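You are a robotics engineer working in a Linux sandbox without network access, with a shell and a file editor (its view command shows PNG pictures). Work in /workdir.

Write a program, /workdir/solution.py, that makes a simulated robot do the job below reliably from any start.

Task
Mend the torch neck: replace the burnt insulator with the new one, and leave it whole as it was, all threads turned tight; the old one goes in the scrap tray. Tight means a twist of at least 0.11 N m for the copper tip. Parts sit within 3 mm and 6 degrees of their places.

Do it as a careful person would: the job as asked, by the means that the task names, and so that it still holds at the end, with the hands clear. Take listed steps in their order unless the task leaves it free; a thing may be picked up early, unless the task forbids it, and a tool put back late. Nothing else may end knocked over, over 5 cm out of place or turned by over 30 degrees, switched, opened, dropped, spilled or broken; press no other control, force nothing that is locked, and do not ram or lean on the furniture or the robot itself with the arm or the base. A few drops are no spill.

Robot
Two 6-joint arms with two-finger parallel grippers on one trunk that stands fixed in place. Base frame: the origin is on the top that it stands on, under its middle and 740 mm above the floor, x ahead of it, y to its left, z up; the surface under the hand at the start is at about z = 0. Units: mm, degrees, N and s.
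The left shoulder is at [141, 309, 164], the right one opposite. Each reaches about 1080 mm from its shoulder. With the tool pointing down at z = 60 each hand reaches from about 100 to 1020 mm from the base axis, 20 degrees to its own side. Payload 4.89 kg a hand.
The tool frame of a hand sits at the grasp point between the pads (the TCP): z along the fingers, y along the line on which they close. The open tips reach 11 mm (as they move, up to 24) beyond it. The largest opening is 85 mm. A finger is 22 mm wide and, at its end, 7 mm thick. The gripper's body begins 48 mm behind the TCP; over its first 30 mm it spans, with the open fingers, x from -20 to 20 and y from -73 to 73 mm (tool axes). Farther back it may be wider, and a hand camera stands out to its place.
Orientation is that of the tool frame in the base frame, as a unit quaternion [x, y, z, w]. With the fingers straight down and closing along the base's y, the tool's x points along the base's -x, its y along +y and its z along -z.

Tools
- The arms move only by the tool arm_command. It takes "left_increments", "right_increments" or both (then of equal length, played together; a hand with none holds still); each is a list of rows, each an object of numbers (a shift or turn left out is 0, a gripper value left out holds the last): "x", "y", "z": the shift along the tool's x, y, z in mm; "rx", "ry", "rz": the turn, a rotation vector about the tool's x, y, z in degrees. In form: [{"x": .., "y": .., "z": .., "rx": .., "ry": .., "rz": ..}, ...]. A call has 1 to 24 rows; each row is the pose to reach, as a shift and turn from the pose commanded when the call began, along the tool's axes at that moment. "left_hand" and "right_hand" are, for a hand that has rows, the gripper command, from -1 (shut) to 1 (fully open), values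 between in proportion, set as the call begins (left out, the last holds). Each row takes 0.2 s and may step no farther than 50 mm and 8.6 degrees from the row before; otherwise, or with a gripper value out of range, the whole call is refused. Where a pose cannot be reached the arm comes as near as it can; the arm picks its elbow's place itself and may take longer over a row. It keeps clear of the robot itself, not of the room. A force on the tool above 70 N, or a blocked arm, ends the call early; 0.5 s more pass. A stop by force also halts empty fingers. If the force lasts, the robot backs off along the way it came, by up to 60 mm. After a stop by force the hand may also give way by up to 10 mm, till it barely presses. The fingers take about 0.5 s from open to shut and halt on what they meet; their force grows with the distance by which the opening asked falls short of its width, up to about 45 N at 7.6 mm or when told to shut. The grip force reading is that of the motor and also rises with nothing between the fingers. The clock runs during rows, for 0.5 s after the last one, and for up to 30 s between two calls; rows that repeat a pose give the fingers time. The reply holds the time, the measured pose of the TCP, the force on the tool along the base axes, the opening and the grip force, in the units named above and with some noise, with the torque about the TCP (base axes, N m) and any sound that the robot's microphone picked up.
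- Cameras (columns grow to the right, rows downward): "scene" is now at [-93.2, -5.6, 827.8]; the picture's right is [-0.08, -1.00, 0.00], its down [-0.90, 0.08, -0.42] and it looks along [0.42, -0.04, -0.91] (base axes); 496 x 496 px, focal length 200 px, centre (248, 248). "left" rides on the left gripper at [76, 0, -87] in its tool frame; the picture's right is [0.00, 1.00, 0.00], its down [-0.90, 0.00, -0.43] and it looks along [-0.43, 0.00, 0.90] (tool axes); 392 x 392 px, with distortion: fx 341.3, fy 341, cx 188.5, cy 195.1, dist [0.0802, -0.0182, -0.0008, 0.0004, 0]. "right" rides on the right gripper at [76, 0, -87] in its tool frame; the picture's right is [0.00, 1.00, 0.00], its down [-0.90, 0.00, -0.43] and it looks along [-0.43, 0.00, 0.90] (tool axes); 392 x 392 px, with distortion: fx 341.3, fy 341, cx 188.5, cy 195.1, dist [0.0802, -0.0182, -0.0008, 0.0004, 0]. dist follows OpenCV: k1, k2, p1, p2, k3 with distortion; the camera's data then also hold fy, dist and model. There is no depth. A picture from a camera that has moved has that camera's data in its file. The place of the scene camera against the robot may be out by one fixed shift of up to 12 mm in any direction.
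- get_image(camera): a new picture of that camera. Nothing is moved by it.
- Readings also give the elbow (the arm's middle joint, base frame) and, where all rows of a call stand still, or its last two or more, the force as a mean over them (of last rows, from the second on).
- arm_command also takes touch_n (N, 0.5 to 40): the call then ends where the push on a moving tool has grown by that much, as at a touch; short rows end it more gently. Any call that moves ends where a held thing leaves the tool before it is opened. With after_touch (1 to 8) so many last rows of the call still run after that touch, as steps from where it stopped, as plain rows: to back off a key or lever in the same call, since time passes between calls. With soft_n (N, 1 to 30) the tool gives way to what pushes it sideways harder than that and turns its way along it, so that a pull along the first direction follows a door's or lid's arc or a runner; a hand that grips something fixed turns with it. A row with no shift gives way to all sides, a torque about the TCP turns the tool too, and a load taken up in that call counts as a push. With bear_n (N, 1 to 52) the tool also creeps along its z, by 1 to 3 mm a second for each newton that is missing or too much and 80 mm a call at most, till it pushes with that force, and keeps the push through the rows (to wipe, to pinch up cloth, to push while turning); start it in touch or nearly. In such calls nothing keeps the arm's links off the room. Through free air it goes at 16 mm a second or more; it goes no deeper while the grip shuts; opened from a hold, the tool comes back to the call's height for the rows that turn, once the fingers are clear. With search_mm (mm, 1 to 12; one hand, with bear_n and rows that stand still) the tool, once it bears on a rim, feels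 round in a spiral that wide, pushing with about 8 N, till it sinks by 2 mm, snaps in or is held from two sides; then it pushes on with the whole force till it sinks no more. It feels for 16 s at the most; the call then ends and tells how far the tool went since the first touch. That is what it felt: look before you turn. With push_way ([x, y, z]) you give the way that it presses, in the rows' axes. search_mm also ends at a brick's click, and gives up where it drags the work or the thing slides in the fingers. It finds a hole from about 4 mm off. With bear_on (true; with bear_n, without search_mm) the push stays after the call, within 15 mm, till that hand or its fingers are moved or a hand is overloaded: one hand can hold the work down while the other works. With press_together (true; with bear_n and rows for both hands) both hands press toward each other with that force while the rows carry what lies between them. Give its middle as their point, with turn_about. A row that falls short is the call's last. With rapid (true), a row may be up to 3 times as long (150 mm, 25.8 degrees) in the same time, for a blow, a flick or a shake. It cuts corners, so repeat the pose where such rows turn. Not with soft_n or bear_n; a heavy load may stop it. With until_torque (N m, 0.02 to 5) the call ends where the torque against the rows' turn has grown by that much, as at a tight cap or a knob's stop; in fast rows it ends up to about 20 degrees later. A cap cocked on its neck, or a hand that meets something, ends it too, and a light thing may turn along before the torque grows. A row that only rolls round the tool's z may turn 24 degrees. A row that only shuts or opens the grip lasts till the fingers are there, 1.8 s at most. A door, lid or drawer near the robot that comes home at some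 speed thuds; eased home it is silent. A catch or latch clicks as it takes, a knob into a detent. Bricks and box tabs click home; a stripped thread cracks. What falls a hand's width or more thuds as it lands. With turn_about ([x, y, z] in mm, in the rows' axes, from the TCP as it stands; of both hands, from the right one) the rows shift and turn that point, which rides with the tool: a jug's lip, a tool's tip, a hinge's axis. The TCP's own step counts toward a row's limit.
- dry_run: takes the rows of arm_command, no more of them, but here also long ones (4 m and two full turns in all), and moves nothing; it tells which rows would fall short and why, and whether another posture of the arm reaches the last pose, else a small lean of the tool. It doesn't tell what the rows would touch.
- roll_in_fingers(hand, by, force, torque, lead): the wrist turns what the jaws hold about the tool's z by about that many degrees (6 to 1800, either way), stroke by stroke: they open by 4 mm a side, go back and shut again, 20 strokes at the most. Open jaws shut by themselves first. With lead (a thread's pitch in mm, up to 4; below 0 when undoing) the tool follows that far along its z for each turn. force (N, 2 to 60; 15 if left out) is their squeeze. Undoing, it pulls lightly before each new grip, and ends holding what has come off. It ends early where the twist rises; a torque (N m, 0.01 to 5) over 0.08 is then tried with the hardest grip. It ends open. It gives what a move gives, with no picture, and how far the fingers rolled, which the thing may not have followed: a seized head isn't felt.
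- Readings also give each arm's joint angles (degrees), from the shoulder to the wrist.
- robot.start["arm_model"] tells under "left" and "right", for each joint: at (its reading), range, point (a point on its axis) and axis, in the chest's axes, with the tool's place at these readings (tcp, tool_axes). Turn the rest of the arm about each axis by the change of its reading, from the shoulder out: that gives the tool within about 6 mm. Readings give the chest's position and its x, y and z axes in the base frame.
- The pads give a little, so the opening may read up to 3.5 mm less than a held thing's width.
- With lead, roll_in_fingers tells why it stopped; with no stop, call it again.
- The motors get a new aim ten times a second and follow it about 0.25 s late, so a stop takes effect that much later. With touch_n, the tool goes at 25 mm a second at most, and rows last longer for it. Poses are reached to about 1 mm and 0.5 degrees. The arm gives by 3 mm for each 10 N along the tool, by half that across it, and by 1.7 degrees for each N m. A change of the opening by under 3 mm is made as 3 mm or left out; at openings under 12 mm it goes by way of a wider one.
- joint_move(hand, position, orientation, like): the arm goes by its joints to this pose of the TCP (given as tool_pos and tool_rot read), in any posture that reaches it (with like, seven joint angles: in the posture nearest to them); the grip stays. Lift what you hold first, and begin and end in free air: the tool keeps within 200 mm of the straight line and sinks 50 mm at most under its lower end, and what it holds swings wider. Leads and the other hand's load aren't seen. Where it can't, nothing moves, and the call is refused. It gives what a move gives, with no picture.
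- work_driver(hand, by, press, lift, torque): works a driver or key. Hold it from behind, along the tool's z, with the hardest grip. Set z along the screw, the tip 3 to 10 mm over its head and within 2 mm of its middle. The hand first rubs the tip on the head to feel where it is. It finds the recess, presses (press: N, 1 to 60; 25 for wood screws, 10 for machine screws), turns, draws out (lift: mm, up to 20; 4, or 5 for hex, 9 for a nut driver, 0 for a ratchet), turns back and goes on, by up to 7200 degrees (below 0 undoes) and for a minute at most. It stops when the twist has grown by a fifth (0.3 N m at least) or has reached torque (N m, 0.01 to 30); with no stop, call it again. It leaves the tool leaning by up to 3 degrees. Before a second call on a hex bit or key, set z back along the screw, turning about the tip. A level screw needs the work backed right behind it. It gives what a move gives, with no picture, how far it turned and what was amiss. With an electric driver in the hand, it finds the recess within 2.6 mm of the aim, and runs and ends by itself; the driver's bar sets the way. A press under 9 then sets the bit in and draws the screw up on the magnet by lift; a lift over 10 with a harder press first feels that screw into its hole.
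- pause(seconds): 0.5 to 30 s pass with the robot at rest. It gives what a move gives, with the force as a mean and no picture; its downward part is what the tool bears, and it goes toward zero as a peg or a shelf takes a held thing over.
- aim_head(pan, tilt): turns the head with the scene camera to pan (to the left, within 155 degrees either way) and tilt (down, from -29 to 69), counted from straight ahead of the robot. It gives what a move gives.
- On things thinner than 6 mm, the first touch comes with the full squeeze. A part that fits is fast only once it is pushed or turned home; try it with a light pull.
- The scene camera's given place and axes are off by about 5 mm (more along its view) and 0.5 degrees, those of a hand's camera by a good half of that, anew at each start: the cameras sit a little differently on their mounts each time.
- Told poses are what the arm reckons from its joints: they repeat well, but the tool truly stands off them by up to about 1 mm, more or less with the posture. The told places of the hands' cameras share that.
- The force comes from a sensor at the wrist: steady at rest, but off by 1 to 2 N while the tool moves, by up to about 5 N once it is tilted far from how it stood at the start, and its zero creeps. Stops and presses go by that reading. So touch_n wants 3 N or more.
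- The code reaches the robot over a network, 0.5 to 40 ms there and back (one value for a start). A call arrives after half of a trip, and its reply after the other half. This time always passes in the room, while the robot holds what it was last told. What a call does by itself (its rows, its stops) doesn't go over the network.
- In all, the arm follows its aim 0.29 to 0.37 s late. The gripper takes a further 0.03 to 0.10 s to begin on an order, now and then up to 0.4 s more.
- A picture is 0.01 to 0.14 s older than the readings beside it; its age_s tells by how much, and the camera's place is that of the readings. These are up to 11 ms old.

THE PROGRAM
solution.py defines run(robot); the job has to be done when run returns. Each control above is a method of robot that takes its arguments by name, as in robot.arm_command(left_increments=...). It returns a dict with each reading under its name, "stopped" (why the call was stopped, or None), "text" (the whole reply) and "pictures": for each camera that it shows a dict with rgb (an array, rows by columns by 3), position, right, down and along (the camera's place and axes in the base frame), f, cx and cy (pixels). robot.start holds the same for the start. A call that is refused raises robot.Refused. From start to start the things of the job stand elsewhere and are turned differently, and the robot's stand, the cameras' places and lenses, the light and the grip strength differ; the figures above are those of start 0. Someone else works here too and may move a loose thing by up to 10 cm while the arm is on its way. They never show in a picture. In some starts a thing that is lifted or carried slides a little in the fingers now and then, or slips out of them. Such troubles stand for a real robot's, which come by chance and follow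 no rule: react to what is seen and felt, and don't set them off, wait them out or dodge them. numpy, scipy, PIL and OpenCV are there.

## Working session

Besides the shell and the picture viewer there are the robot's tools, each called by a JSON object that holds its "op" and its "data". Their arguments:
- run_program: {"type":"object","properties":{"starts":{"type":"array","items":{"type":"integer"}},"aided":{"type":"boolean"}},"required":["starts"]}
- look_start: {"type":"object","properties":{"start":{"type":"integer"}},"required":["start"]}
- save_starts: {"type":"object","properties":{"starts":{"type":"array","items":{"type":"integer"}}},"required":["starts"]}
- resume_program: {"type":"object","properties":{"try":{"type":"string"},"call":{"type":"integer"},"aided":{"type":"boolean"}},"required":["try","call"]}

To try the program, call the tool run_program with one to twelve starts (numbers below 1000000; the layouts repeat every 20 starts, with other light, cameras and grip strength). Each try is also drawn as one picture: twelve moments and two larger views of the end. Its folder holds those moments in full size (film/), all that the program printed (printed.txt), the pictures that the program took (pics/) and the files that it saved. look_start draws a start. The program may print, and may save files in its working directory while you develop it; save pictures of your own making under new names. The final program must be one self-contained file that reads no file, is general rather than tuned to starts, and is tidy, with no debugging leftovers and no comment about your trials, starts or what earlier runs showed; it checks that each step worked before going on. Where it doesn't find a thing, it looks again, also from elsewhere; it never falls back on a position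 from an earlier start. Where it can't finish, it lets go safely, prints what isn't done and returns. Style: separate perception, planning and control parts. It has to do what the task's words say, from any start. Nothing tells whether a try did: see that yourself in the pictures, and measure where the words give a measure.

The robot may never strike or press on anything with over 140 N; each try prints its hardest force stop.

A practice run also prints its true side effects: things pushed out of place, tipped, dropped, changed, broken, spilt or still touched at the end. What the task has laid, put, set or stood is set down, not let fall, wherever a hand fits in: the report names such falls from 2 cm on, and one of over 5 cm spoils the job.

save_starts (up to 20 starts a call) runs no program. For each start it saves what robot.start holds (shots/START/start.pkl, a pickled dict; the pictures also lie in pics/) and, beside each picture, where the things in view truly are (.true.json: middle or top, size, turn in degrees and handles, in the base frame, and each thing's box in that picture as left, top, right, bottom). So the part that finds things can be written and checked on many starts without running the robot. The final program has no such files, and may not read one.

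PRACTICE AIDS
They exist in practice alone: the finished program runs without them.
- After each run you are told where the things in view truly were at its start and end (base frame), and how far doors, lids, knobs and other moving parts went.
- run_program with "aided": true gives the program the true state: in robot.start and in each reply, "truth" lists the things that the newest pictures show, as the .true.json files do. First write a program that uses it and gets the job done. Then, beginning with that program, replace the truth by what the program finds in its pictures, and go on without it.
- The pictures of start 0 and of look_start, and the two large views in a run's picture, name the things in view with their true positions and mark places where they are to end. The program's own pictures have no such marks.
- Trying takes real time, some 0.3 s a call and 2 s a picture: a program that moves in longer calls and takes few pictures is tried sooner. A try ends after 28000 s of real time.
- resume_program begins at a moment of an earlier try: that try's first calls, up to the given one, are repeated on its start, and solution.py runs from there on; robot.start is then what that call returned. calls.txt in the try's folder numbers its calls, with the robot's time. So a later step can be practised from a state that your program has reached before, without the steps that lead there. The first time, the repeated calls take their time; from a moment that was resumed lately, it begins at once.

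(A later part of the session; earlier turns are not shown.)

```bash
cd /workdir && cat src/e_job.py
```

```text
# =============================================================================
# The job
# =============================================================================

TIGHT = 0.11
STROKE = 300.0
STROKE_LEAD = THREAD_PITCH * STROKE / 360


class Mender:
    def __init__(self, robot):
        self.robot = robot
        self.left, self.right = Hand(robot, 'left'), Hand(robot, 'right')
        self.hand = self.right
        self.bench = Bench()
        self.lost_at = None

    @property
    def plan(self):
        return Planner(self.bench, self.hand)

    def steps(self):
        return [('finding the things', self.look_round),
                ('taking off the nozzle', lambda: self.bring(NOZZLE, self.park)),
                ('unscrewing the tip', lambda: self.bring(TIP, self.park)),
                ('taking off the diffuser', lambda: self.bring(DIFFUSER, self.park)),
                ('scrapping the burnt insulator', lambda: self.bring(BURNT, self.put_in_tray)),
                ('fitting the new insulator', lambda: self.bring(FRESH, self.slide_on)),
                ('fitting the diffuser', lambda: self.bring(DIFFUSER, self.slide_on)),
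                ('screwing the tip in tight', lambda: self.bring(TIP, self.screw_in)),
                ('pushing the nozzle on', lambda: self.bring(NOZZLE, self.push_on)),
                ('checking the scrap tray', self.check_tray)]

    def travel(self, goal, gap=None):
        """Go to the goal, with the fingers gap apart or as they are; whether there was a way."""
        hand = self.hand
        gap = gap or hand.gap
        route = self.plan.route(goal, gap)
        if route and hand.load:
            hand.carry_along(route)
        elif route:
            hand.move(*route, gap=gap if gap < hand.gap - 2 else None, settle=2)
            if gap > hand.gap + 2:
                hand.set_gap(gap)
        return route is not None

    def go_above(self, grasp, gap=None):
        if grasp is None or not self.travel(grasp.above, gap):
            raise Trouble('there is no free way for the hand')

    def views_from(self, poses, gap=None):
        return (self.hand.look() for pose in poses if self.travel(pose, gap))

    # ---- finding things

    def look_round(self):
        self.left.stow()
        self.hand.move(self.hand.pose.at_height(420), gap=85)
        self.measure_neck(self.spot_stand())
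        bench = self.bench
        bench.lies = {part: bench.seated(part) for part in (BURNT, DIFFUSER, TIP, NOZZLE)}
        self.hand.move(self.hand.pose.at_height(SURVEY_HEIGHT))
        for view in self.views_from(self.plan.survey_poses() + self.plan.lookouts(bench.neck)[:12], 85):
            bench.survey.append(view)
            if len(bench.survey) >= 3 and not self.read_survey():
                return
        raise Trouble('not found: ' + ', '.join(self.read_survey()))

    def spot_stand(self):
        """The stand's rough place, from the head or else from the raised hand."""
        for pan in (0, 20, -20):
            self.robot.aim_head(pan=pan, tilt=69)
            place = find_stand(View(self.robot.get_image(camera='scene')['pictures']['scene']))
            if place is not None:
                return place
        for y in (0, 200, -200):
            self.hand.move(Pose(np.array([260.0, y, 420])), settle=2)
            place = find_stand(self.hand.look())
            if place is not None:
                return place
        raise Trouble('the stand with the neck was not found')

    def measure_neck(self, rough):
        """Look at the nozzle's mouth from all round: that gives the neck's axis and the camera's true pose."""
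        hand = self.hand
        hand.move(Pose(at(rough, 420)))
        for yaws in ((0, 90, -90, 0), (45, 135, -45, 0)):
            views, mouths = [], []
            for z, yaw in zip((290, 190, 190, 190), yaws):
                hand.move(Pose(at(rough, z), hand.pose.yaw), Pose(at(rough, z), yaw), settle=3)
                view = hand.look()
                mouth = find_mouth(view, rough, 8 if mouths else 30)
                if mouth is not None:
                    views.append(view)
                    mouths.append(mouth)
                    rough = mouths[0]
            result = calibrate(views, mouths) if len(views) == 4 else None
            if result:
                hand.mount_error, self.bench.neck = result
                self.bench.stand = np.append(self.bench.neck, find_stand_turn(views, self.bench.neck))
                return
        raise Trouble('the nozzle was not found on the neck')

    def read_survey(self):
        """Fill in the bench from the survey; returns what is still missing."""
        bench, views = self.bench, self.bench.survey
        bench.leaflet = find_block(views, LEAFLET, 'white', 60, (8000, 400000), 0.5, (bench.neck, 550))
        bench.tray = find_block(views, TRAY, 'red', 14, (2000, 25000), 0.7)
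        bench.rack = find_rack(views)
        for view in views:
            lie = find_part([view], FRESH, bench.lookalikes(FRESH), bench.floor_at)
            if lie and lie.upright:
                bench.lies[FRESH] = lie
                break
        found = (('the scrap tray', bench.tray), ('the rack', bench.rack), ('the new insulator', bench.lies.get(FRESH)))
        return [name for name, thing in found if thing is None]

    def find_tray(self):
        """Look for the tray from above, where it last stood and then elsewhere; returns the view that shows it."""
        bench = self.bench
        for view in self.views_from([Pose(at(bench.tray, 220), self.hand.pose.yaw)] + self.plan.lookouts(bench.tray)):
            spot = find_block([view], TRAY, 'red', 14, (2000, 25000), 0.7)
            if spot is not None:
                bench.tray = spot
                return view
        raise Trouble('the scrap tray was not found')

    def search(self, part, near):
        """Yields places where the part seems to be, looking from ever more poses."""
        bench = self.bench
        for view in self.views_from(self.plan.lookouts(near), 85):
            ignore = bench.lookalikes(part)
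            lie = find_on_neck(view, part, bench.neck, ignore) or find_part([view], part, ignore, bench.floor_at)
            if lie:
                self.lost_at = lie.centre
                yield lie

    def look_closely(self, guess):
        """The part as seen from just above the guess, or None."""
        bench, part = self.bench, guess.part
        grasp = guess.upright and self.plan.choose(grasps_from_above(guess), part, seen=guess.centre)
        if grasp:
            views = list(self.views_from([grasp.above.shifted(UP * 8)], grasp.gap))
        else:
            views = []
            while len(views) < 2:
                pose = self.plan.close_lookout(guess, views)
                if not (pose and self.travel(pose, 85)):
                    break
                views.append(self.hand.look())
        if not views:
            return None
        if bench.on_neck(guess):
            return find_on_neck(views[0], part, bench.neck, bench.lookalikes(part))
        return find_by_bore(views[0], guess, 10) or \
            find_part(views, part, bench.lookalikes(part), bench.floor_at, (guess.centre, 130))

    def sight(self, part):
        """Find a part for certain: where it was left, or wherever it has got to."""
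        last, in_vain = self.bench.lies.pop(part, None), []
        if last:
            self.lost_at = last.centre
        for guess in chain([last] if last else [], self.search(part, self.lost_at)):
            if sum(apart(guess.centre, place) < 10 for place in in_vain) > 1:
                continue
            in_vain.append(guess.centre)
            for _ in range(3):
                found = self.look_closely(guess)
                if found is None:
                    break
                if apart(found.centre, guess.centre) < 10 and found.upright == guess.upright:
                    self.bench.lies[part] = found
                    return found
                guess = found
        raise Trouble('the %s was not found within reach' % part.name)

    # ---- taking parts

    def bring(self, part, deliver):
        """Take the part and deliver it; what slips or does not stay is taken again."""
        setback, failures = None, 0
        for _ in range(10):
            try:
                if setback:
                    self.recover(part, setback)
                    setback = None
                self.fetch(part)
                if deliver(part):
                    return
            except Trouble as trouble:
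                setback = trouble
                failures += not isinstance(trouble, Slipped)
                if failures == 3:
                    raise
        raise Trouble('the %s did not get to its place' % part.name)

    def recover(self, part, setback):
        print('Trying again, since %s.' % setback)
        if isinstance(setback, Slipped):
            self.note_slip(part)
        else:
            self.hands_clear()
            if part not in self.bench.lies or not self.bench.on_neck(self.bench.lies[part]):
                self.retrieve_with_left(part)

    def note_slip(self, part):
        self.lost_at = self.hand.place
        self.bench.lies.pop(part, None)
        self.hand.check_hold(part)
        if self.hand.load:
            self.hands_clear()

    def retrieve_with_left(self, part):
        """Let the left hand bring back a part that has rolled beyond the right one's reach."""
        if not self.travel(Pose(np.array([300.0, -280.0, 400.0]))):
            return
        self.hand = self.left
        try:
            self.fetch(part)
            self.park(part)
        except Slipped:
            self.note_slip(part)
        except Trouble as trouble:
            print('The left hand gives up, since %s.' % trouble)
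        finally:
            self.hands_clear()
            self.left.stow()
            self.hand = self.right

    def fetch(self, part):
        """Ends with the part in the hand: upright, unless it is scrap."""
        bench, missed = self.bench, None
        for attempt in range(8):
            lie = bench.lies.get(part)
            if attempt or lie is None or not bench.on_neck(lie):
                lie = self.sight(part)
            if bench.on_neck(lie):
                if self.unscrew(lie) if part is TIP else self.lift_off(lie):
                    return
            elif lie.upright or part is BURNT:
                unmoved = missed is not None and apart(missed.centre, lie.centre) < 2
                grasp = self.plan.choose(grasps_from_above(lie), part, seen=lie.centre)
                if not self.take(lie, grasp, look=lie.upright and not unmoved):
                    missed = lie
                elif grasp.true:
                    return
                else:
                    self.set_down(self.plan.free_placing(bench.neck, grasp.pose.tilt))
            else:
                self.stand_up(lie)
        raise Trouble('the %s could not be picked up' % part.name)

    def take(self, lie, grasp, look=False):
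        """Lower the open hand round a part and grip it; whether it is held. With look, see first that it has not moved."""
        bench, hand = self.bench, self.hand
        self.go_above(grasp, grasp and grasp.gap)
        if hand.feel_down(grasp.pose.place[2], 5):
            hand.move(hand.pose.shifted(UP))
        if hand.place[2] < grasp.pose.place[2] + 4:
            hand.centre_on(grasp.pose.place)
            now = find_again(hand.look(), lie, bench.lookalikes(lie.part)) if look else lie
            if now and apart(now.centre, lie.centre) < 3.5:
                if hand.grip(lie, grasp.width):
                    del bench.lies[lie.part]
                    return True
                hand.set_gap(grasp.gap)
        hand.move(grasp.above)
        return False

    def lift_off(self, lie):
        """Draw the nozzle or a ring straight up off the neck."""
        if not self.take(lie, self.plan.choose(grasps_from_above(lie), lie.part)):
            return False
        top = max([POST_TOP] + [other.top[2] for other in self.bench.lies.values() if self.bench.on_neck(other)])
        self.hand.move(self.hand.pose.shifted(UP * 24), shift=6.0)
        self.hand.move(self.hand.pose.at_height(self.level_for(top + 12)), shift=26.0)
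        return True

    def unscrew(self, lie):
        hand = self.hand
        self.go_above(Grasp(Pose(lie.top + UP * 38, hand.pose.yaw), TIP.width, hand.gap))
        first = hand.unwound_yaw - STROKE / 2
        if not self.take(lie, grasp_of(lie, Pose(lie.foot + UP * TIP.hold, first), TIP.width, 10)):
            return False
        place = hand.pose.place
        for _ in range(12):
            place = place + UP * STROKE_LEAD
            hand.move(Pose(place, first + STROKE), gap=0)
            if not hand.holds_fast():
                hand.move(hand.pose.at_height(POST_TOP + 14 + TIP.hold))
                return True
            self.wind_back(Pose(place, first))
        raise Trouble('the tip does not come off its thread')

    def wind_back(self, pose):
        """Let go of the tip on its thread and turn the open hand back for the next stroke."""
        hand = self.hand
        load, hand.load = hand.load, None
        hand.move(Pose(pose.place, hand.pose.yaw), pose, gap=TIP.width + 9, settle=1)
        hand.load = load

    def stand_up(self, lie):
        """Stand a lying part on its foot, or first lay it where the hand has room for that."""
        part, hand = lie.part, self.hand
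        level = abs(lie.axis[2]) < 0.12 and lie.centre[2] < part.width / 2 + 4
        flat = Lie(part, at(lie.centre, part.width / 2), heading(bearing(lie.axis)))
        grasp = self.plan.choose(leaning_grasps(flat), part, 5) if level else None
        if grasp:
            if self.take(flat, grasp):
                tilt = dict(LEANS)[grasp.pose.tilt]
                if Pose(np.zeros(3), 0, tilt).holding(hand.load).axis[2] < 0:
                    hand.load.axis = -hand.load.axis
                self.set_down(self.plan.free_placing(lie.centre, tilt))
        elif self.take(lie, self.plan.choose(grasps_from_above(lie), part, seen=lie.centre)):
            self.set_down(self.plan.roomy_placing(lie.centre))

    # ---- putting parts down; each of these tells whether the part is seen where it belongs

    def hover(self, way):
        self.go_above(way)
        self.hand.centre_on(way.pose.place)

    def resting_lie(self, floor):
        """The load as it rests on the level floor."""
        lie = self.hand.load_lie()
        lie = Lie(lie.part, lie.centre, UP) if lie.upright else lie
        return Lie(lie.part, at(lie.centre, floor + lie.height / 2), lie.axis)

    def release(self, lie):
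        """Open the fingers and rise till the camera sees the whole part."""
        self.hand.let_go()
        self.bench.lies[lie.part] = lie
        self.hand.move(self.hand.pose.at_height(lie.centre[2] + lie.height / 2 + 46), settle=2)

    def lower_to(self, z):
        """Lower the load till it rests, which should be at the tool's height z; an early touch is tried again."""
        if self.hand.feel_down(z - 50) and self.hand.place[2] > z + 5:
            self.hand.feel_down(z - 50, 6)

    def set_down(self, way):
        self.hover(way)
        self.lower_to(way.pose.place[2])
        self.release(self.resting_lie(0.0))

    def park(self, part):
        self.set_down(self.plan.free_placing(self.bench.neck))
        return find_again(self.hand.look(), self.bench.lies[part], self.bench.lookalikes(part)) is not None

    def put_in_tray(self, part):
        bench, hand = self.bench, self.hand
        for _ in range(4):
            way = self.plan.placing(at(bench.tray, TRAY_FLOOR), rise=40)
            self.go_above(way)
            self.lower_to(way.pose.place[2])
            low = hand.place[2] < way.pose.place[2] + 12
            if low and colour_share(hand.look(), 'red', circle(at(hand.place, TRAY_FLOOR), UP, 24)) > 0.7:
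                self.release(self.resting_lie(TRAY_FLOOR))
                return self.scrap_in_tray()
            hand.move(way.above)
            self.find_tray()
        raise Trouble('the scrap tray does not stay in its place')

    def scrap_in_tray(self):
        bench = self.bench
        view = self.find_tray()
        lie = find_part([view], BURNT, bench.lookalikes(BURNT), bench.floor_at, (bench.tray, 80))
        if lie:
            bench.lies[BURNT] = lie
        return lie is not None and bench.in_tray(lie.centre, 5)

    def check_tray(self):
        if not self.scrap_in_tray() and not self.bench.in_tray(self.sight(BURNT).centre, 5):
            self.bring(BURNT, self.put_in_tray)

    def over_neck(self, z):
        """Bring the upright load's foot over the neck's axis, a little above z."""
        self.hover(self.plan.placing(at(self.bench.neck, z), least=-10))

    def foot_height(self):
        return self.hand.load_lie().foot[2]

    def level_for(self, z):
        """The height of the tool at which the load's foot is at z."""
        return self.hand.place[2] + z - self.foot_height()

    def slide_on(self, part):
        """Lower a ring over the post, feeling for the way in where it meets the rim."""
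        hand = self.hand
        for _ in range(3):
            self.over_neck(POST_TOP)
            hand.feel_down(self.level_for(part.seat - 6))
            if self.foot_height() > part.seat + 5:
                hand.feel_for_hole()
                hand.feel_down(self.level_for(part.seat - 6))
            if self.foot_height() < part.seat + 10:
                self.release(self.bench.seated(part))
                return self.is_seated(part)
            hand.move(hand.pose.at_height(self.level_for(POST_TOP + 14)))
        return self.put_aside(part)

    def put_aside(self, part):
        """Set down a part that does not go on, so as to grip it anew."""
        self.park(part)
        return False

    def is_seated(self, part):
        lie = find_on_neck(self.hand.look(), part, self.bench.neck, [])
        if lie is None:
            self.lost_at = self.bench.lies.pop(part).centre
        elif lie.foot[2] > part.seat + 3.5:
            self.bench.lies[part] = lie
        return lie is not None and lie.foot[2] <= part.seat + 3.5

    def screw_in(self, part):
        self.over_neck(POST_TOP)
        first = self.hand.unwound_yaw + STROKE / 2
        self.catch_thread(first)
        self.run_down(first)
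        self.release(self.bench.seated(part))
        return self.is_seated(part)

    def catch_thread(self, first):
        """Set the tip on the neck and give it its first turn."""
        hand = self.hand
        for attempt in range(4):
            pose = pose_resting(hand.load, at(self.bench.neck, POST_TOP), first)
            hand.move(Pose(hand.pose.place, first), pose.shifted(UP * 14), settle=2)
            hand.centre_on(pose.place)
            hand.feel_down(pose.place[2] - 7)
            if attempt:
                hand.feel_for_hole()
            pressed = Pose(hand.pose.place - 0.8 * UP, first)
            hand.move(pressed, Pose(pressed.place - UP * STROKE_LEAD, first - STROKE))
            if hand.holds_fast():
                return
            hand.move(hand.pose.shifted(UP * 8))
        raise Trouble('the tip does not catch its thread')

    def run_down(self, first):
        """Turn the tip down its thread, stroke by stroke, till it is tight."""
        hand, home = self.hand, TIP.seat + TIP.hold
        self.wind_back(Pose(at(self.bench.neck, POST_TOP + TIP.hold - 2), first))
        hand.centre_on(self.bench.neck)
        place = hand.pose.place
        for _ in range(12):
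            place = at(place, max(home, place[2] - STROKE_LEAD))
            stopped = hand.move(Pose(place, first - STROKE), gap=0, until_torque=1.5 * TIGHT)
            if (stopped or hand.twist > TIGHT / 2) and self.tighten(Pose(place, first)):
                return
            self.wind_back(Pose(place, first))
        raise Trouble('the tip does not come tight')

    def tighten(self, start):
        """Turn on slowly with the hardest grip; whether the measured twist stays above the mark."""
        hand, twists = self.hand, []
        self.wind_back(start)
        zero = hand.twist
        for turn in np.arange(30, STROKE + 1, 30):
            hand.move(Pose(start.place, start.yaw - turn), gap=None if twists else 0, roll=6.0)
            twists.append(hand.twist - zero)
            if len(twists) >= 4 and not TIGHT / 2 < np.mean(twists[-4:]) < 1.4 * TIGHT:
                break
        return np.mean(twists[-4:]) > TIGHT

    def push_on(self, part):
        hand, bench, top = self.hand, self.bench, TIP.seat + TIP.length
        for _ in range(3):
            self.over_neck(top)
            hand.feel_down(self.level_for(part.seat - 6), 5)
            if self.foot_height() > part.seat + 13:
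                hand.feel_for_hole()
            if self.foot_height() < part.seat + 24:
                hand.feel_down(self.level_for(part.seat - 16), 22)
                if hand.resists_tug():
                    break
            hand.move(hand.pose.at_height(self.level_for(top + 14)), shift=15.0)
        else:
            return self.put_aside(part)
        self.release(bench.seated(part))
        height = mouth_height(hand.look(), bench.neck)
        if height is None:
            self.lost_at = bench.lies.pop(part).centre
            return False
        bench.lies[part] = Lie.standing(part, at(bench.neck, height - part.length))
        return abs(height - part.seat - part.length) < 5

    def hands_clear(self):
        """Set down what is still held, and raise the open hand."""
        hand = self.hand
        try:
            if hand.load:
                if apart(hand.place, self.bench.neck) > 8 or self.foot_height() > POST_TOP + 2:
                    self.set_down(self.plan.free_placing(hand.place, hand.pose.tilt))
                else:
                    self.release(hand.load_lie())
        except Trouble:
            load, hand.load = hand.load, None
            if load:
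                hand.feel_down(10)
                hand.let_go()
        if not self.travel(Pose(self.plan.open_air, hand.pose.yaw)):
            hand.move(hand.pose.shifted(UP * 100))


def run(robot):
    mender = Mender(robot)
    steps = mender.steps()
    for index, (name, step) in enumerate(steps):
        try:
            step()
        except (Trouble, robot.Refused) as trouble:
            print('Stopped at %s: %s.' % (name, trouble))
            print('Not done: %s.' % '; '.join(left for left, _ in steps[index:]))
            break
    else:
        print('The neck is mended and the burnt insulator lies in the scrap tray.')
    try:
        mender.hands_clear()
    except Trouble as trouble:
        print('The hand could not be raised: %s.' % trouble)
```

```bash
cd /workdir && cat src/c_planning.py
```

```text
# =============================================================================
# Planning
# =============================================================================

YAWS = range(-105, 181, 15)
LEANS = ((55, -35), (-35, 55))      # tilts for taking a lying part and for standing it up
SLANTS = (0, -30, 30, -42, 55)      # tilts for getting at a part beside something tall
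SURVEY_HEIGHT = 380.0


class Bench:
    """What is known of the work place."""

    def __init__(self):
        self.neck = self.stand = self.tray = self.rack = self.leaflet = None
        self.lies = {}
        self.survey = []

    def on_neck(self, lie):
        return apart(lie.centre, self.neck) < 4 and lie.foot[2] > 65

    def seated(self, part):
        return Lie.standing(part, at(self.neck, part.seat))

    def floor_at(self, place):
        """The height of what a part rests on there."""
        for spot, shape, z in ((self.stand, STAND, PLATE_TOP), (self.tray, TRAY, TRAY_FLOOR),
                               (self.rack, RACK, RACK_TOP)):
            if spot is not None and Room(placed(shape, spot)).distances(at(place, 4)[None]).min() < 0:
                return z
        return 0.0

    def things(self, *pairs):
        return [piece for shape, spot in pairs if spot is not None for piece in placed(shape, spot)]

    def other_parts(self, part):
        return [piece for other, lie in self.lies.items() if other is not part for piece in lie.shape()]

    def lookalikes(self, part):
        """What must not be taken for the part."""
        shape = self.things((LEAFLET, self.leaflet), (SURROUNDINGS, self.stand))
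        for twin in {NOZZLE: (TIP,), TIP: (NOZZLE, DIFFUSER), FRESH: (BURNT,), BURNT: (FRESH,)}.get(part, ()):
            shape += self.lies[twin].shape() if twin in self.lies else []
        if part in (FRESH, BURNT):
            shape += self.things((BOLTS + TUBE + TUBE_END, self.stand), (RACK_TABS, self.rack)) + ROBOT_TRUNK
        return shape

    def room(self, without=None):
        """All that the hand must keep clear of, but for one part."""
        return Room(self.things((STAND + BOLTS + POST + TUBE + TUBE_END + SURROUNDINGS, self.stand),
                                (TRAY_WALLS, self.tray), (RACK + RACK_TABS, self.rack), (LEAFLET, self.leaflet))
                    + self.other_parts(without) + ROBOT_TRUNK)

    def free_places(self, part, near):
        """Places on bare bench with room round them; near ones well within the right arm's reach first."""
        grid = box(np.arange(150, 520, 15), np.arange(-260, 330, 15), (6,))
        grid = grid[self.room(part).distances(grid, 60).min(axis=0) > 50]
        bare = np.zeros(len(grid), bool)
        for view in self.survey:
            wood = (view.likeness('wood') > 0.5) & view.valid
            bare |= view.sample(wood, grid[:, None] + circle(-6 * UP, UP, 25, 12)).min(axis=1) > 0.9
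        return sorted((at(place, 0) for place in grid[bare] if not self.in_tray(place, -40)),
                      key=lambda place: apart(place, near) + 0.8 * max(0, place[1] - 150))

    def in_tray(self, place, margin):
        offset = at(place, 0) - at(self.tray, 0)
        along, across = offset @ heading(self.tray[2]), offset @ heading(self.tray[2] + 90)
        return abs(along) < 65 - margin and abs(across) < 50 - margin


class Room:
    """Convex obstacles."""

    def __init__(self, shape):
        self.pieces = [(piece.min(axis=0), piece.max(axis=0), np.unique(ConvexHull(piece).equations.round(6), axis=0))
                       for piece in shape]
        self.slender = np.vstack([np.zeros((0, 3))] + [piece for piece in shape if np.ptp(piece[:, :2], 0).max() < 40])

    def distances(self, points, most=20.0):
        """From each obstacle (rows) to each point (columns); never too large."""
        result = np.full((len(self.pieces), len(points)), float(most))
        for row, (low, high, faces) in zip(result, self.pieces):
            near = ((points > low - most) & (points < high + most)).all(axis=1)
            row[near] = np.minimum(most, (points[near] @ faces[:, :3].T + faces[:, 3]).max(axis=1))
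        return result


def skin(shape, spacing=9.0):
    """Points along the edges of a shape."""
    points = []
    for piece in shape:
        edges = {edge for face in ConvexHull(piece).simplices for edge in combinations(sorted(face), 2)}
        for a, b in edges:
            points.append(np.linspace(piece[a], piece[b], int(np.linalg.norm(piece[a] - piece[b]) / spacing) + 2))
    return np.unique(np.vstack(points).round(1), axis=0)


@lru_cache(maxsize=None)
def hand_skin(gap):
    return np.vstack([skin(finger_shape(gap)), skin(HAND_BODY, 30.0)])


def wrist_skin(pose, base):
    """Points on the arm's two links before the hand."""
    wrist = pose.carry([0, 0, -242.0])
    out = at(wrist - base, 0)
    side = heading(bearing(out) - np.sign(base[1]) * np.degrees(np.arccos(min(1, 127 / np.linalg.norm(out)))))
    back = np.cross(side, pose.rotation.apply(UP)) * -np.sign(base[1])
    joint = wrist + 100 * unit(back)
    ball = np.vstack([circle(np.zeros(3), axis, 60, 8) for axis in np.eye(3)])
    return np.vstack([ball + joint + side * offset for offset in (20, -60, -140)])


@dataclass
class Grasp:
    """A pose for gripping or letting go, come at from rise above it with the fingers gap apart."""
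    pose: Pose
    width: float
    gap: float
    rise: float = 0.0
    cost: float = 0.0
    true: bool = True   # straight and centred, as the work on the neck needs

    @property
    def above(self):
        return self.pose.shifted(UP * self.rise)


def grasp_of(lie, pose, width, spare):
    return Grasp(pose, width, min(85, width + spare), lie.centre[2] + lie.height / 2 + 38 - pose.place[2])


def grasps_from_above(lie):
    """Grasps with the fingers down; the narrow, off-centre and slanted ones are for tight spots."""
    part, grasps = lie.part, []
    if lie.upright:
        ways = [(yaw, part.width) for yaw in YAWS]
    else:
        ways = [(bearing(lie.axis) + 90 * quarter, part.length if quarter % 2 else part.width)
                for quarter in range(-4, 5)]
    for (yaw, width), tilt in product(ways, SLANTS):
        slant = np.radians(abs(tilt))
        corner = PAD_HALF * np.sin(slant)
        if lie.upright:
            ends = Pose(lie.foot + UP * (part.hold - finger_reach(width) + corner), yaw, tilt)
        else:
            ends = Pose(lie.centre, yaw, tilt).backed(-min(5, (part.width / 2 - 1.5 - corner) / np.cos(slant)))
        for spare, shift, cost in ((20, 0, 0), (9, 0, 70), (9, -7, 350), (9, 7, 350)):
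            if -130 < yaw < 215 and not (tilt and shift and lie.upright):
                grasp = grasp_of(lie, ends.backed(finger_reach(width)).shifted(heading(yaw) * shift), width, spare)
                grasp.cost, grasp.true = cost + 10 * abs(tilt), not (tilt or shift)
                grasps.append(grasp)
    return grasps


def leaning_grasps(lie):
    """Grasps of a lying part, so slanted that a quarter turn of the hand stands the part on its foot."""
    part, grasps = lie.part, []
    for axis in (lie.axis, -lie.axis)[:1 + part.two_way]:
        axis = heading(bearing(axis))
        for (tilt, _), turns in product(LEANS, (-360, 0, 360)):
            slant = np.radians(abs(tilt))
            along = max(2.5, part.length - 50) + PAD_HALF * np.cos(slant) - part.length / 2
            up = max(2.5, part.width / 2 - 9) + PAD_HALF * np.sin(slant) - part.width / 2
            pose = Pose(lie.centre + axis * along + UP * up, bearing(axis * np.sign(tilt)) + turns, tilt)
            if -150 < pose.yaw < 235:
                grasps.append(grasp_of(lie, pose.backed(finger_reach(part.width)), part.width, 20))
    return grasps


def pose_resting(load, place, yaw, tilt=0.0):
    """The pose at which the load rests on the place."""
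    lie = Pose(np.zeros(3), yaw, tilt).holding(load)
    return Pose(place + UP * lie.height / 2 - lie.centre, yaw, tilt)


class Planner:
    """Chooses poses and ways that keep a hand and its load clear of things."""

    def __init__(self, bench, hand):
        self.bench, self.hand = bench, hand
        self.body = Room(HAND_BODY)

    @property
    def open_air(self):
        return np.array([330.0, self.hand.base[1] / 4, 320.0])

    def clearances(self, room, pose, gap, extra=np.zeros((0, 3))):
        """The hand's distance from each obstacle and its body's from the bench; and its lowest point's height."""
        local = hand_skin(round(gap))
        wrist = wrist_skin(pose, self.hand.base)
        points = np.vstack([pose.carry(np.vstack([extra, local])), wrist])
        body = np.vstack([pose.carry(local[local[:, 2] < -40]), wrist])
        slender = self.body.distances(pose.rotation.inv().apply(room.slender - pose.place))
        return np.r_[room.distances(points).min(axis=1), slender.min(), body[:, 2].min()], points[:, 2].min()

    def leg(self, room, start, goal, gap):
        """Waypoints from start to goal over the things between them, or None. A load is carried low."""
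        load = self.hand.load
        extra = skin(load.shape()) if load else np.zeros((0, 3))
        count = int(max(apart(start.place, goal.place) / 15, abs(goal.yaw - start.yaw) / 15,
                        abs(goal.tilt - start.tilt) / 10)) + 2
        poses = [start.towards(goal, share) for share in np.linspace(0, 1, count)]
        levels = np.arange((min if load else max)(start.place[2], goal.place[2]), 560, 12)
        # What is too tall to rise above may be passed as closely as the way begins or ends.
        first, last = (self.clearances(room, pose.at_height(560), gap, extra)[0] for pose in (start, goal))
        margins = np.minimum(first - 1, np.clip(last - 1, -4, 11.5))

        def is_clear(pose):
            gaps, lowest = self.clearances(room, pose, gap, extra)
            return (gaps > margins).all() and lowest > (38 if load else 12)

        heights = [next((z for z in levels if is_clear(pose.at_height(z))), None) for pose in poses]
        if None in heights:
            return None
        heights = maximum_filter1d(heights, 3)
        heights[[0, -1]] = np.maximum(heights[[0, -1]], (start.place[2], goal.place[2]))
        steps = np.arange(count)
        heights = (heights - 36 * abs(steps - steps[:, None])).max(axis=1)
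        corners = [0, 0, *np.flatnonzero(abs(np.diff(heights, 2)) > 0.1) + 1, -1, -1]
        return [poses[k].at_height(heights[k]) for k in corners] + [goal]

    def route(self, goal, gap, then=()):
        """Waypoints to the goal: straight, or else by way of a turn in open air; or None."""
        if not 200 < apart(goal.place, self.hand.base) < 880:
            return None
        start, room, gap = self.hand.pose, self.bench.room(), min(gap, self.hand.gap)
        detour = [Pose(self.open_air, pose.yaw, pose.tilt) for pose in (start, goal)]
        for stations in [start, goal], [start, *detour, goal]:
            legs = [self.leg(room, a, b, gap) for a, b in zip(stations, stations[1:])]
            if all(legs) and self.hand.can_reach([*chain(*legs), *then]):
                return list(chain(*legs))
        return None

    def choose(self, grasps, part, least=-1.5, seen=None):
        """The reachable grasp with the most room round it and the least turning, or None.

        With seen, the camera should also have a free line of sight to that point.
        """
        room, rated = self.bench.room(part), []
        for grasp in grasps:
            gaps = np.min([self.clearances(room, grasp.pose.shifted(UP * rise), grasp.gap)[0]
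                           for rise in (0, 30)], axis=0)
            if gaps.min() > least:
                cost = grasp.cost + (np.maximum(0, 15 - gaps) ** 2).sum()
                cost += 0.2 * abs(grasp.pose.yaw - self.hand.pose.yaw)
                if seen is not None:
                    sight = np.linspace(seen, grasp.pose.carry(CAMERA_AT), 30)[3:]
                    cost += 30 * max(0, 12 - room.distances(sight).min())
                rated.append((cost, len(rated), grasp))
        out_of_reach = set()
        for _, _, grasp in sorted(rated):
            way = grasp.pose.yaw, grasp.pose.tilt, round(grasp.pose.place[2] / 30)
            if way not in out_of_reach and self.route(grasp.above, grasp.gap, [grasp.pose]):
                return grasp
            out_of_reach.add(way)
        return None

    def placing(self, place, tilt=0.0, least=-1.5, yaws=YAWS, rise=14):
        """The best way to rest the load on the place, or None."""
        load, width = self.hand.load, self.hand.load_width
        return self.choose([Grasp(pose_resting(load, place, yaw, tilt), width, min(85, width + 20), rise)
                            for yaw in yaws], load.part, least)

    def free_placing(self, near, tilt=0.0):
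        """The best way to rest the load on a free place of the bench."""
        for place in self.bench.free_places(self.hand.load.part, near)[:300:4]:
            way = self.placing(place, tilt, 10, YAWS[1::2])
            if way:
                return way
        raise Trouble('there is no free place on the bench')

    def roomy_placing(self, near):
        """A way to lay the load down where a leaning hand can take it."""
        load, tilt = self.hand.load, self.hand.pose.tilt
        for place in self.bench.free_places(load.part, near)[:400:8]:
            for yaw in sorted(YAWS[1::2], key=lambda yaw: abs(yaw - self.hand.pose.yaw)):
                there = pose_resting(load, place, yaw, tilt).holding(load)
                way = self.choose(leaning_grasps(there), load.part, 14) and self.placing(place, tilt, 10, [yaw])
                if way:
                    return way
        raise Trouble('there is no room to stand the %s up' % load.part.name)

    def survey_poses(self):
        x, y = self.bench.neck
        return [Pose(np.array([max(190, x + ahead), y + aside, SURVEY_HEIGHT]))
                for ahead, aside in ((0, -170), (0, 130), (170, -60), (170, -260))]

    def lookouts(self, near):
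        """Poses from which to search: close over the place, then all over the bench and from all sides."""
        spots = box(np.arange(self.bench.neck[0] + 380, -120, -210), np.arange(-560, 800, 270), (SURVEY_HEIGHT,))
        wide = [(apart(spot, near) + 150 * rank, rank, Pose(spot - 80 * heading(yaw), yaw))
                for rank, yaw in enumerate((0, 180, 90, -90)) for spot in spots]
        poses = [Pose(at(near, 250), yaw) for yaw in (0, 180)] + [way[2] for way in sorted(wide, key=lambda w: w[:2])]
        room = self.bench.room()
        return [pose for pose in poses
                if 260 < apart(pose.place, self.hand.base) < 800 and self.clearances(room, pose, 85)[0].min() > 15]

    def close_lookout(self, lie, views):
        """A pose for a close look at the part, from another direction than the given views; or None."""
        ways = []
        for yaw, tilt, distance in product(YAWS, SLANTS[:3], (85, 150)):
            pose = Pose(lie.centre, yaw, tilt).backed(distance)
            sights = [unit(origin - lie.centre) for origin in [pose.carry(CAMERA_AT)] + [v.origin for v in views]]
            if all(sights[0] @ other < 0.82 for other in sights[1:]):
                ways.append(Grasp(pose, 65, 85, cost=5 * abs(tilt)))
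        best = self.choose(ways, lie.part, 11.5, lie.centre)
        return best and best.pose
```

```bash
cd /workdir && cat src/a_shapes.py
```

```text
"""Replace the burnt insulator of a welding torch neck.

The right hand pulls the nozzle, unscrews the tip, lifts off the diffuser and
the burnt insulator, and builds the neck up again with the new insulator.
Lengths are in mm, angles in degrees, places in the robot's base frame.

Sections: shapes, perception, planning, control, the job.
"""
from dataclasses import dataclass
from functools import lru_cache
from itertools import chain, combinations, product

import cv2
import numpy as np
from scipy.ndimage import maximum_filter1d
from scipy.optimize import least_squares, minimize
from scipy.spatial import ConvexHull
from scipy.spatial.transform import Rotation


class Trouble(Exception):
    """A step did not work."""


class Slipped(Trouble):
    """The held part has left the fingers, or nearly."""


# =============================================================================
# Shapes. A shape is a list of convex pieces, each an array of corner points.
# =============================================================================

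UP = np.array([0.0, 0.0, 1.0])


def at(place, z):
    return np.array([place[0], place[1], z], float)


def unit(vector):
    return vector / np.linalg.norm(vector)


def heading(angle):
    return np.array([np.cos(np.radians(angle)), np.sin(np.radians(angle)), 0.0])


def bearing(vector):
    return float(np.degrees(np.arctan2(vector[1], vector[0])))


def apart(a, b):
    """The distance of two places, seen from above."""
    return float(np.hypot(a[0] - b[0], a[1] - b[1]))


def box(xs, ys, zs):
    return np.array(list(product(xs, ys, zs)), float)


def circle(centre, axis, radius, count=24):
    across = unit(np.cross(axis, UP if abs(axis[2]) < 0.9 else [1.0, 0.0, 0.0]))
    turn = np.linspace(0, 2 * np.pi, count, endpoint=False)[:, None]
    return centre + radius * (np.cos(turn) * across + np.sin(turn) * np.cross(axis, across))


def rod(start, end, radius):
    start, end = np.array(start, float), np.array(end, float)
    axis = unit(end - start)
    return np.vstack([circle(start, axis, radius, 12), circle(end, axis, radius, 12)])


def placed(shape, spot):
    """The shape set on the bench at spot = (x, y, turn)."""
    ahead = heading(spot[2])
    axes = np.array([ahead, np.cross(UP, ahead), UP])
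    return [piece @ axes + at(spot, 0) for piece in shape]


@dataclass(frozen=True)
class Part:
    """A round part of the neck. Heights count from its lower end."""
    name: str
    colour: str
    outline: tuple      # convex sections, each as (height, radius) pairs
    width: float        # between the pads
    hold: float         # height of the TCP in a grip from above
    seat: float         # z of the lower end when it sits on the neck
    bore: float = 0.0   # radius of the hole in its upper end

    @property
    def length(self):
        return self.outline[-1][-1][0]

    @property
    def top_radius(self):
        return self.outline[-1][-1][1]

    @property
    def two_way(self):
        """Both ends are alike."""
        return self.outline[0][0][1] == self.top_radius


@dataclass
class Lie:
    """Where a part is: its middle, and the direction of its upper end."""
    part: Part
    centre: np.ndarray
    axis: np.ndarray

    @classmethod
    def standing(cls, part, foot):
        return cls(part, np.array(foot, float) + UP * part.length / 2, UP)

    @property
    def foot(self):
        return self.centre - self.axis * self.part.length / 2

    @property
    def top(self):
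        return self.centre + self.axis * self.part.length / 2

    @property
    def upright(self):
        return self.axis[2] > 0.9

    @property
    def height(self):
        return float(np.ptp(np.vstack(self.shape())[:, 2]))

    def shape(self):
        rim = circle(np.zeros(3), self.axis, 1.0)
        return [np.vstack([self.foot + self.axis * h + rim * r for h, r in section])
                for section in self.part.outline]


NOZZLE = Part('copper nozzle', 'copper', (((0, 14), (46, 14), (70, 11)),), 28, 44, 74, 8.5)
TIP = Part('copper tip', 'copper',
           (((0, 3), (7, 3)), ((7, 7), (19, 7)), ((19, 6), (31, 6), (40, 4))), 15, 33, 101)
DIFFUSER = Part('gas diffuser', 'pink', (((0, 9.5), (18, 9.5)),), 19, 26, 90, 6.1)
BURNT = Part('burnt insulator', 'soot', (((0, 11), (16, 11)),), 22, 26, 74, 6.1)
FRESH = Part('new insulator', 'white', (((0, 11), (16, 11)),), 22, 26, 74, 6.1)

POST_TOP = 108.0
THREAD_PITCH = 1.25
PLATE_TOP, TRAY_FLOOR, RACK_TOP = 8.0, 4.0, 12.0
RACK_PITCH = 23.5

STAND = [box((-40, 40), (-55, 55), (0, PLATE_TOP)), box((-18, 18), (-20, 20), (0, 70))]
BOLTS = [rod((x, y, 8), (x, y, 13), 5) for x in (-30, 30) for y in (-45, 45)]
POST = [rod((0, 0, 70), (0, 0, 74), 14), rod((0, 0, 74), (0, 0, POST_TOP), 6)]
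TUBE = [rod((18, 0, 27), (72, 0, 27), 7), rod((70, 0, 27), (126, -42, 27), 7)]
TUBE_END = [rod((122, -40, 27), (154, -64, 27), 15)]
TRAY = [box((-65, 65), (-50, 50), (0, 28))]
TRAY_WALLS = [box(xs, (-50, 50), (0, 28)) for xs in ((-65, -61), (61, 65))] + \
             [box((-65, 65), ys, (0, 28)) for ys in ((-50, -46), (46, 50))]
RACK = [box((-40, 40), (-13, 13), (0, RACK_TOP))]
RACK_TABS = [box(xs, (-10, 10), (0, 7)) for xs in ((-58, -40), (40, 58))]
LEAFLET = [np.vstack([box((-210, 210), (-96, 96), (0,)), box((-210, 210), (39,), (265,))])]
# The wall behind the bench and the place of the valve beside the work, counted from the stand.
SURROUNDINGS = [box((495, 600), (-900, 900), (40, 900)), box((160, 270), (-485, -375), (0, 55))]
ARM_BASE = {'left': np.array([60.0, 420.0, 0.0]), 'right': np.array([60.0, -420.0, 0.0])}
ROBOT_TRUNK = [rod((0, 0, 0), (0, 0, 90), 52), box((-150, 48), (-35, 35), (50, 150))] + \
              [rod(base, base + 260 * UP, 95) for base in ARM_BASE.values()]

PAD_HALF = 11.0
CAMERA_AT = np.array([76.0, 0.0, -87.0])
# The hand's body, wrist and camera, in the tool frame.
HAND_BODY = [box((-20, 20), (-35, 35), (-48, -78)), rod((0, 0, -78), (0, 0, -190), 45),
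             rod((0, 0, -190), (0, 0, -320), 62), CAMERA_AT + box((-40, 24), (-24, 24), (8, -35))]


def finger_reach(gap):
    """How far the finger ends stand beyond the TCP."""
    return np.sqrt(57.0 ** 2 - (gap / 2 - 5.5) ** 2) - 33.0


def finger_shape(gap):
    """Pads and linkages in the tool frame."""
    half, end = gap / 2, finger_reach(gap)
    pieces = []
    for side in (-1, 1):
        def slab(x, inner, outer, z):
            return box((-x, x), (side * inner, side * outer), (z,))
        pieces += [np.vstack([slab(PAD_HALF, half, half + 7.5, end), slab(PAD_HALF, half, half + 9, end - 15)]),
                   np.vstack([slab(PAD_HALF, half, half + 12, end - 15), slab(14, half, half + 19, end - 38)]),
                   np.vstack([slab(14, half + 2, half + 20, end - 38), slab(20, half + 2, half + 33, end - 55),
                              slab(20, 12, 73, -78)])]
    return pieces


@dataclass
class Pose:
    """A pose of the tool: fingers down, turned by yaw, then tilted about the closing line.

    At yaw 0 the camera is on the robot's side of the fingers. A positive tilt raises it.
    """
    place: np.ndarray
    yaw: float = 0.0
    tilt: float = 0.0

    @property
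    def rotation(self):
        return Rotation.from_euler('ZY', [self.yaw, 180 + self.tilt], degrees=True)

    def shifted(self, by):
        return Pose(self.place + by, self.yaw, self.tilt)

    def at_height(self, z):
        return Pose(at(self.place, z), self.yaw, self.tilt)

    def backed(self, by):
        """The pose drawn back along the fingers."""
        return Pose(self.carry([0, 0, -by]), self.yaw, self.tilt)

    def towards(self, other, share):
        return Pose(*(a + (b - a) * share for a, b in
                      ((self.place, other.place), (self.yaw, other.yaw), (self.tilt, other.tilt))))

    def carry(self, points):
        """Points of the tool frame in the base frame."""
        return self.rotation.apply(points) + self.place

    def holding(self, load):
        """A lie of the tool frame in the base frame."""
        return Lie(load.part, self.carry(load.centre), self.rotation.apply(load.axis))
```

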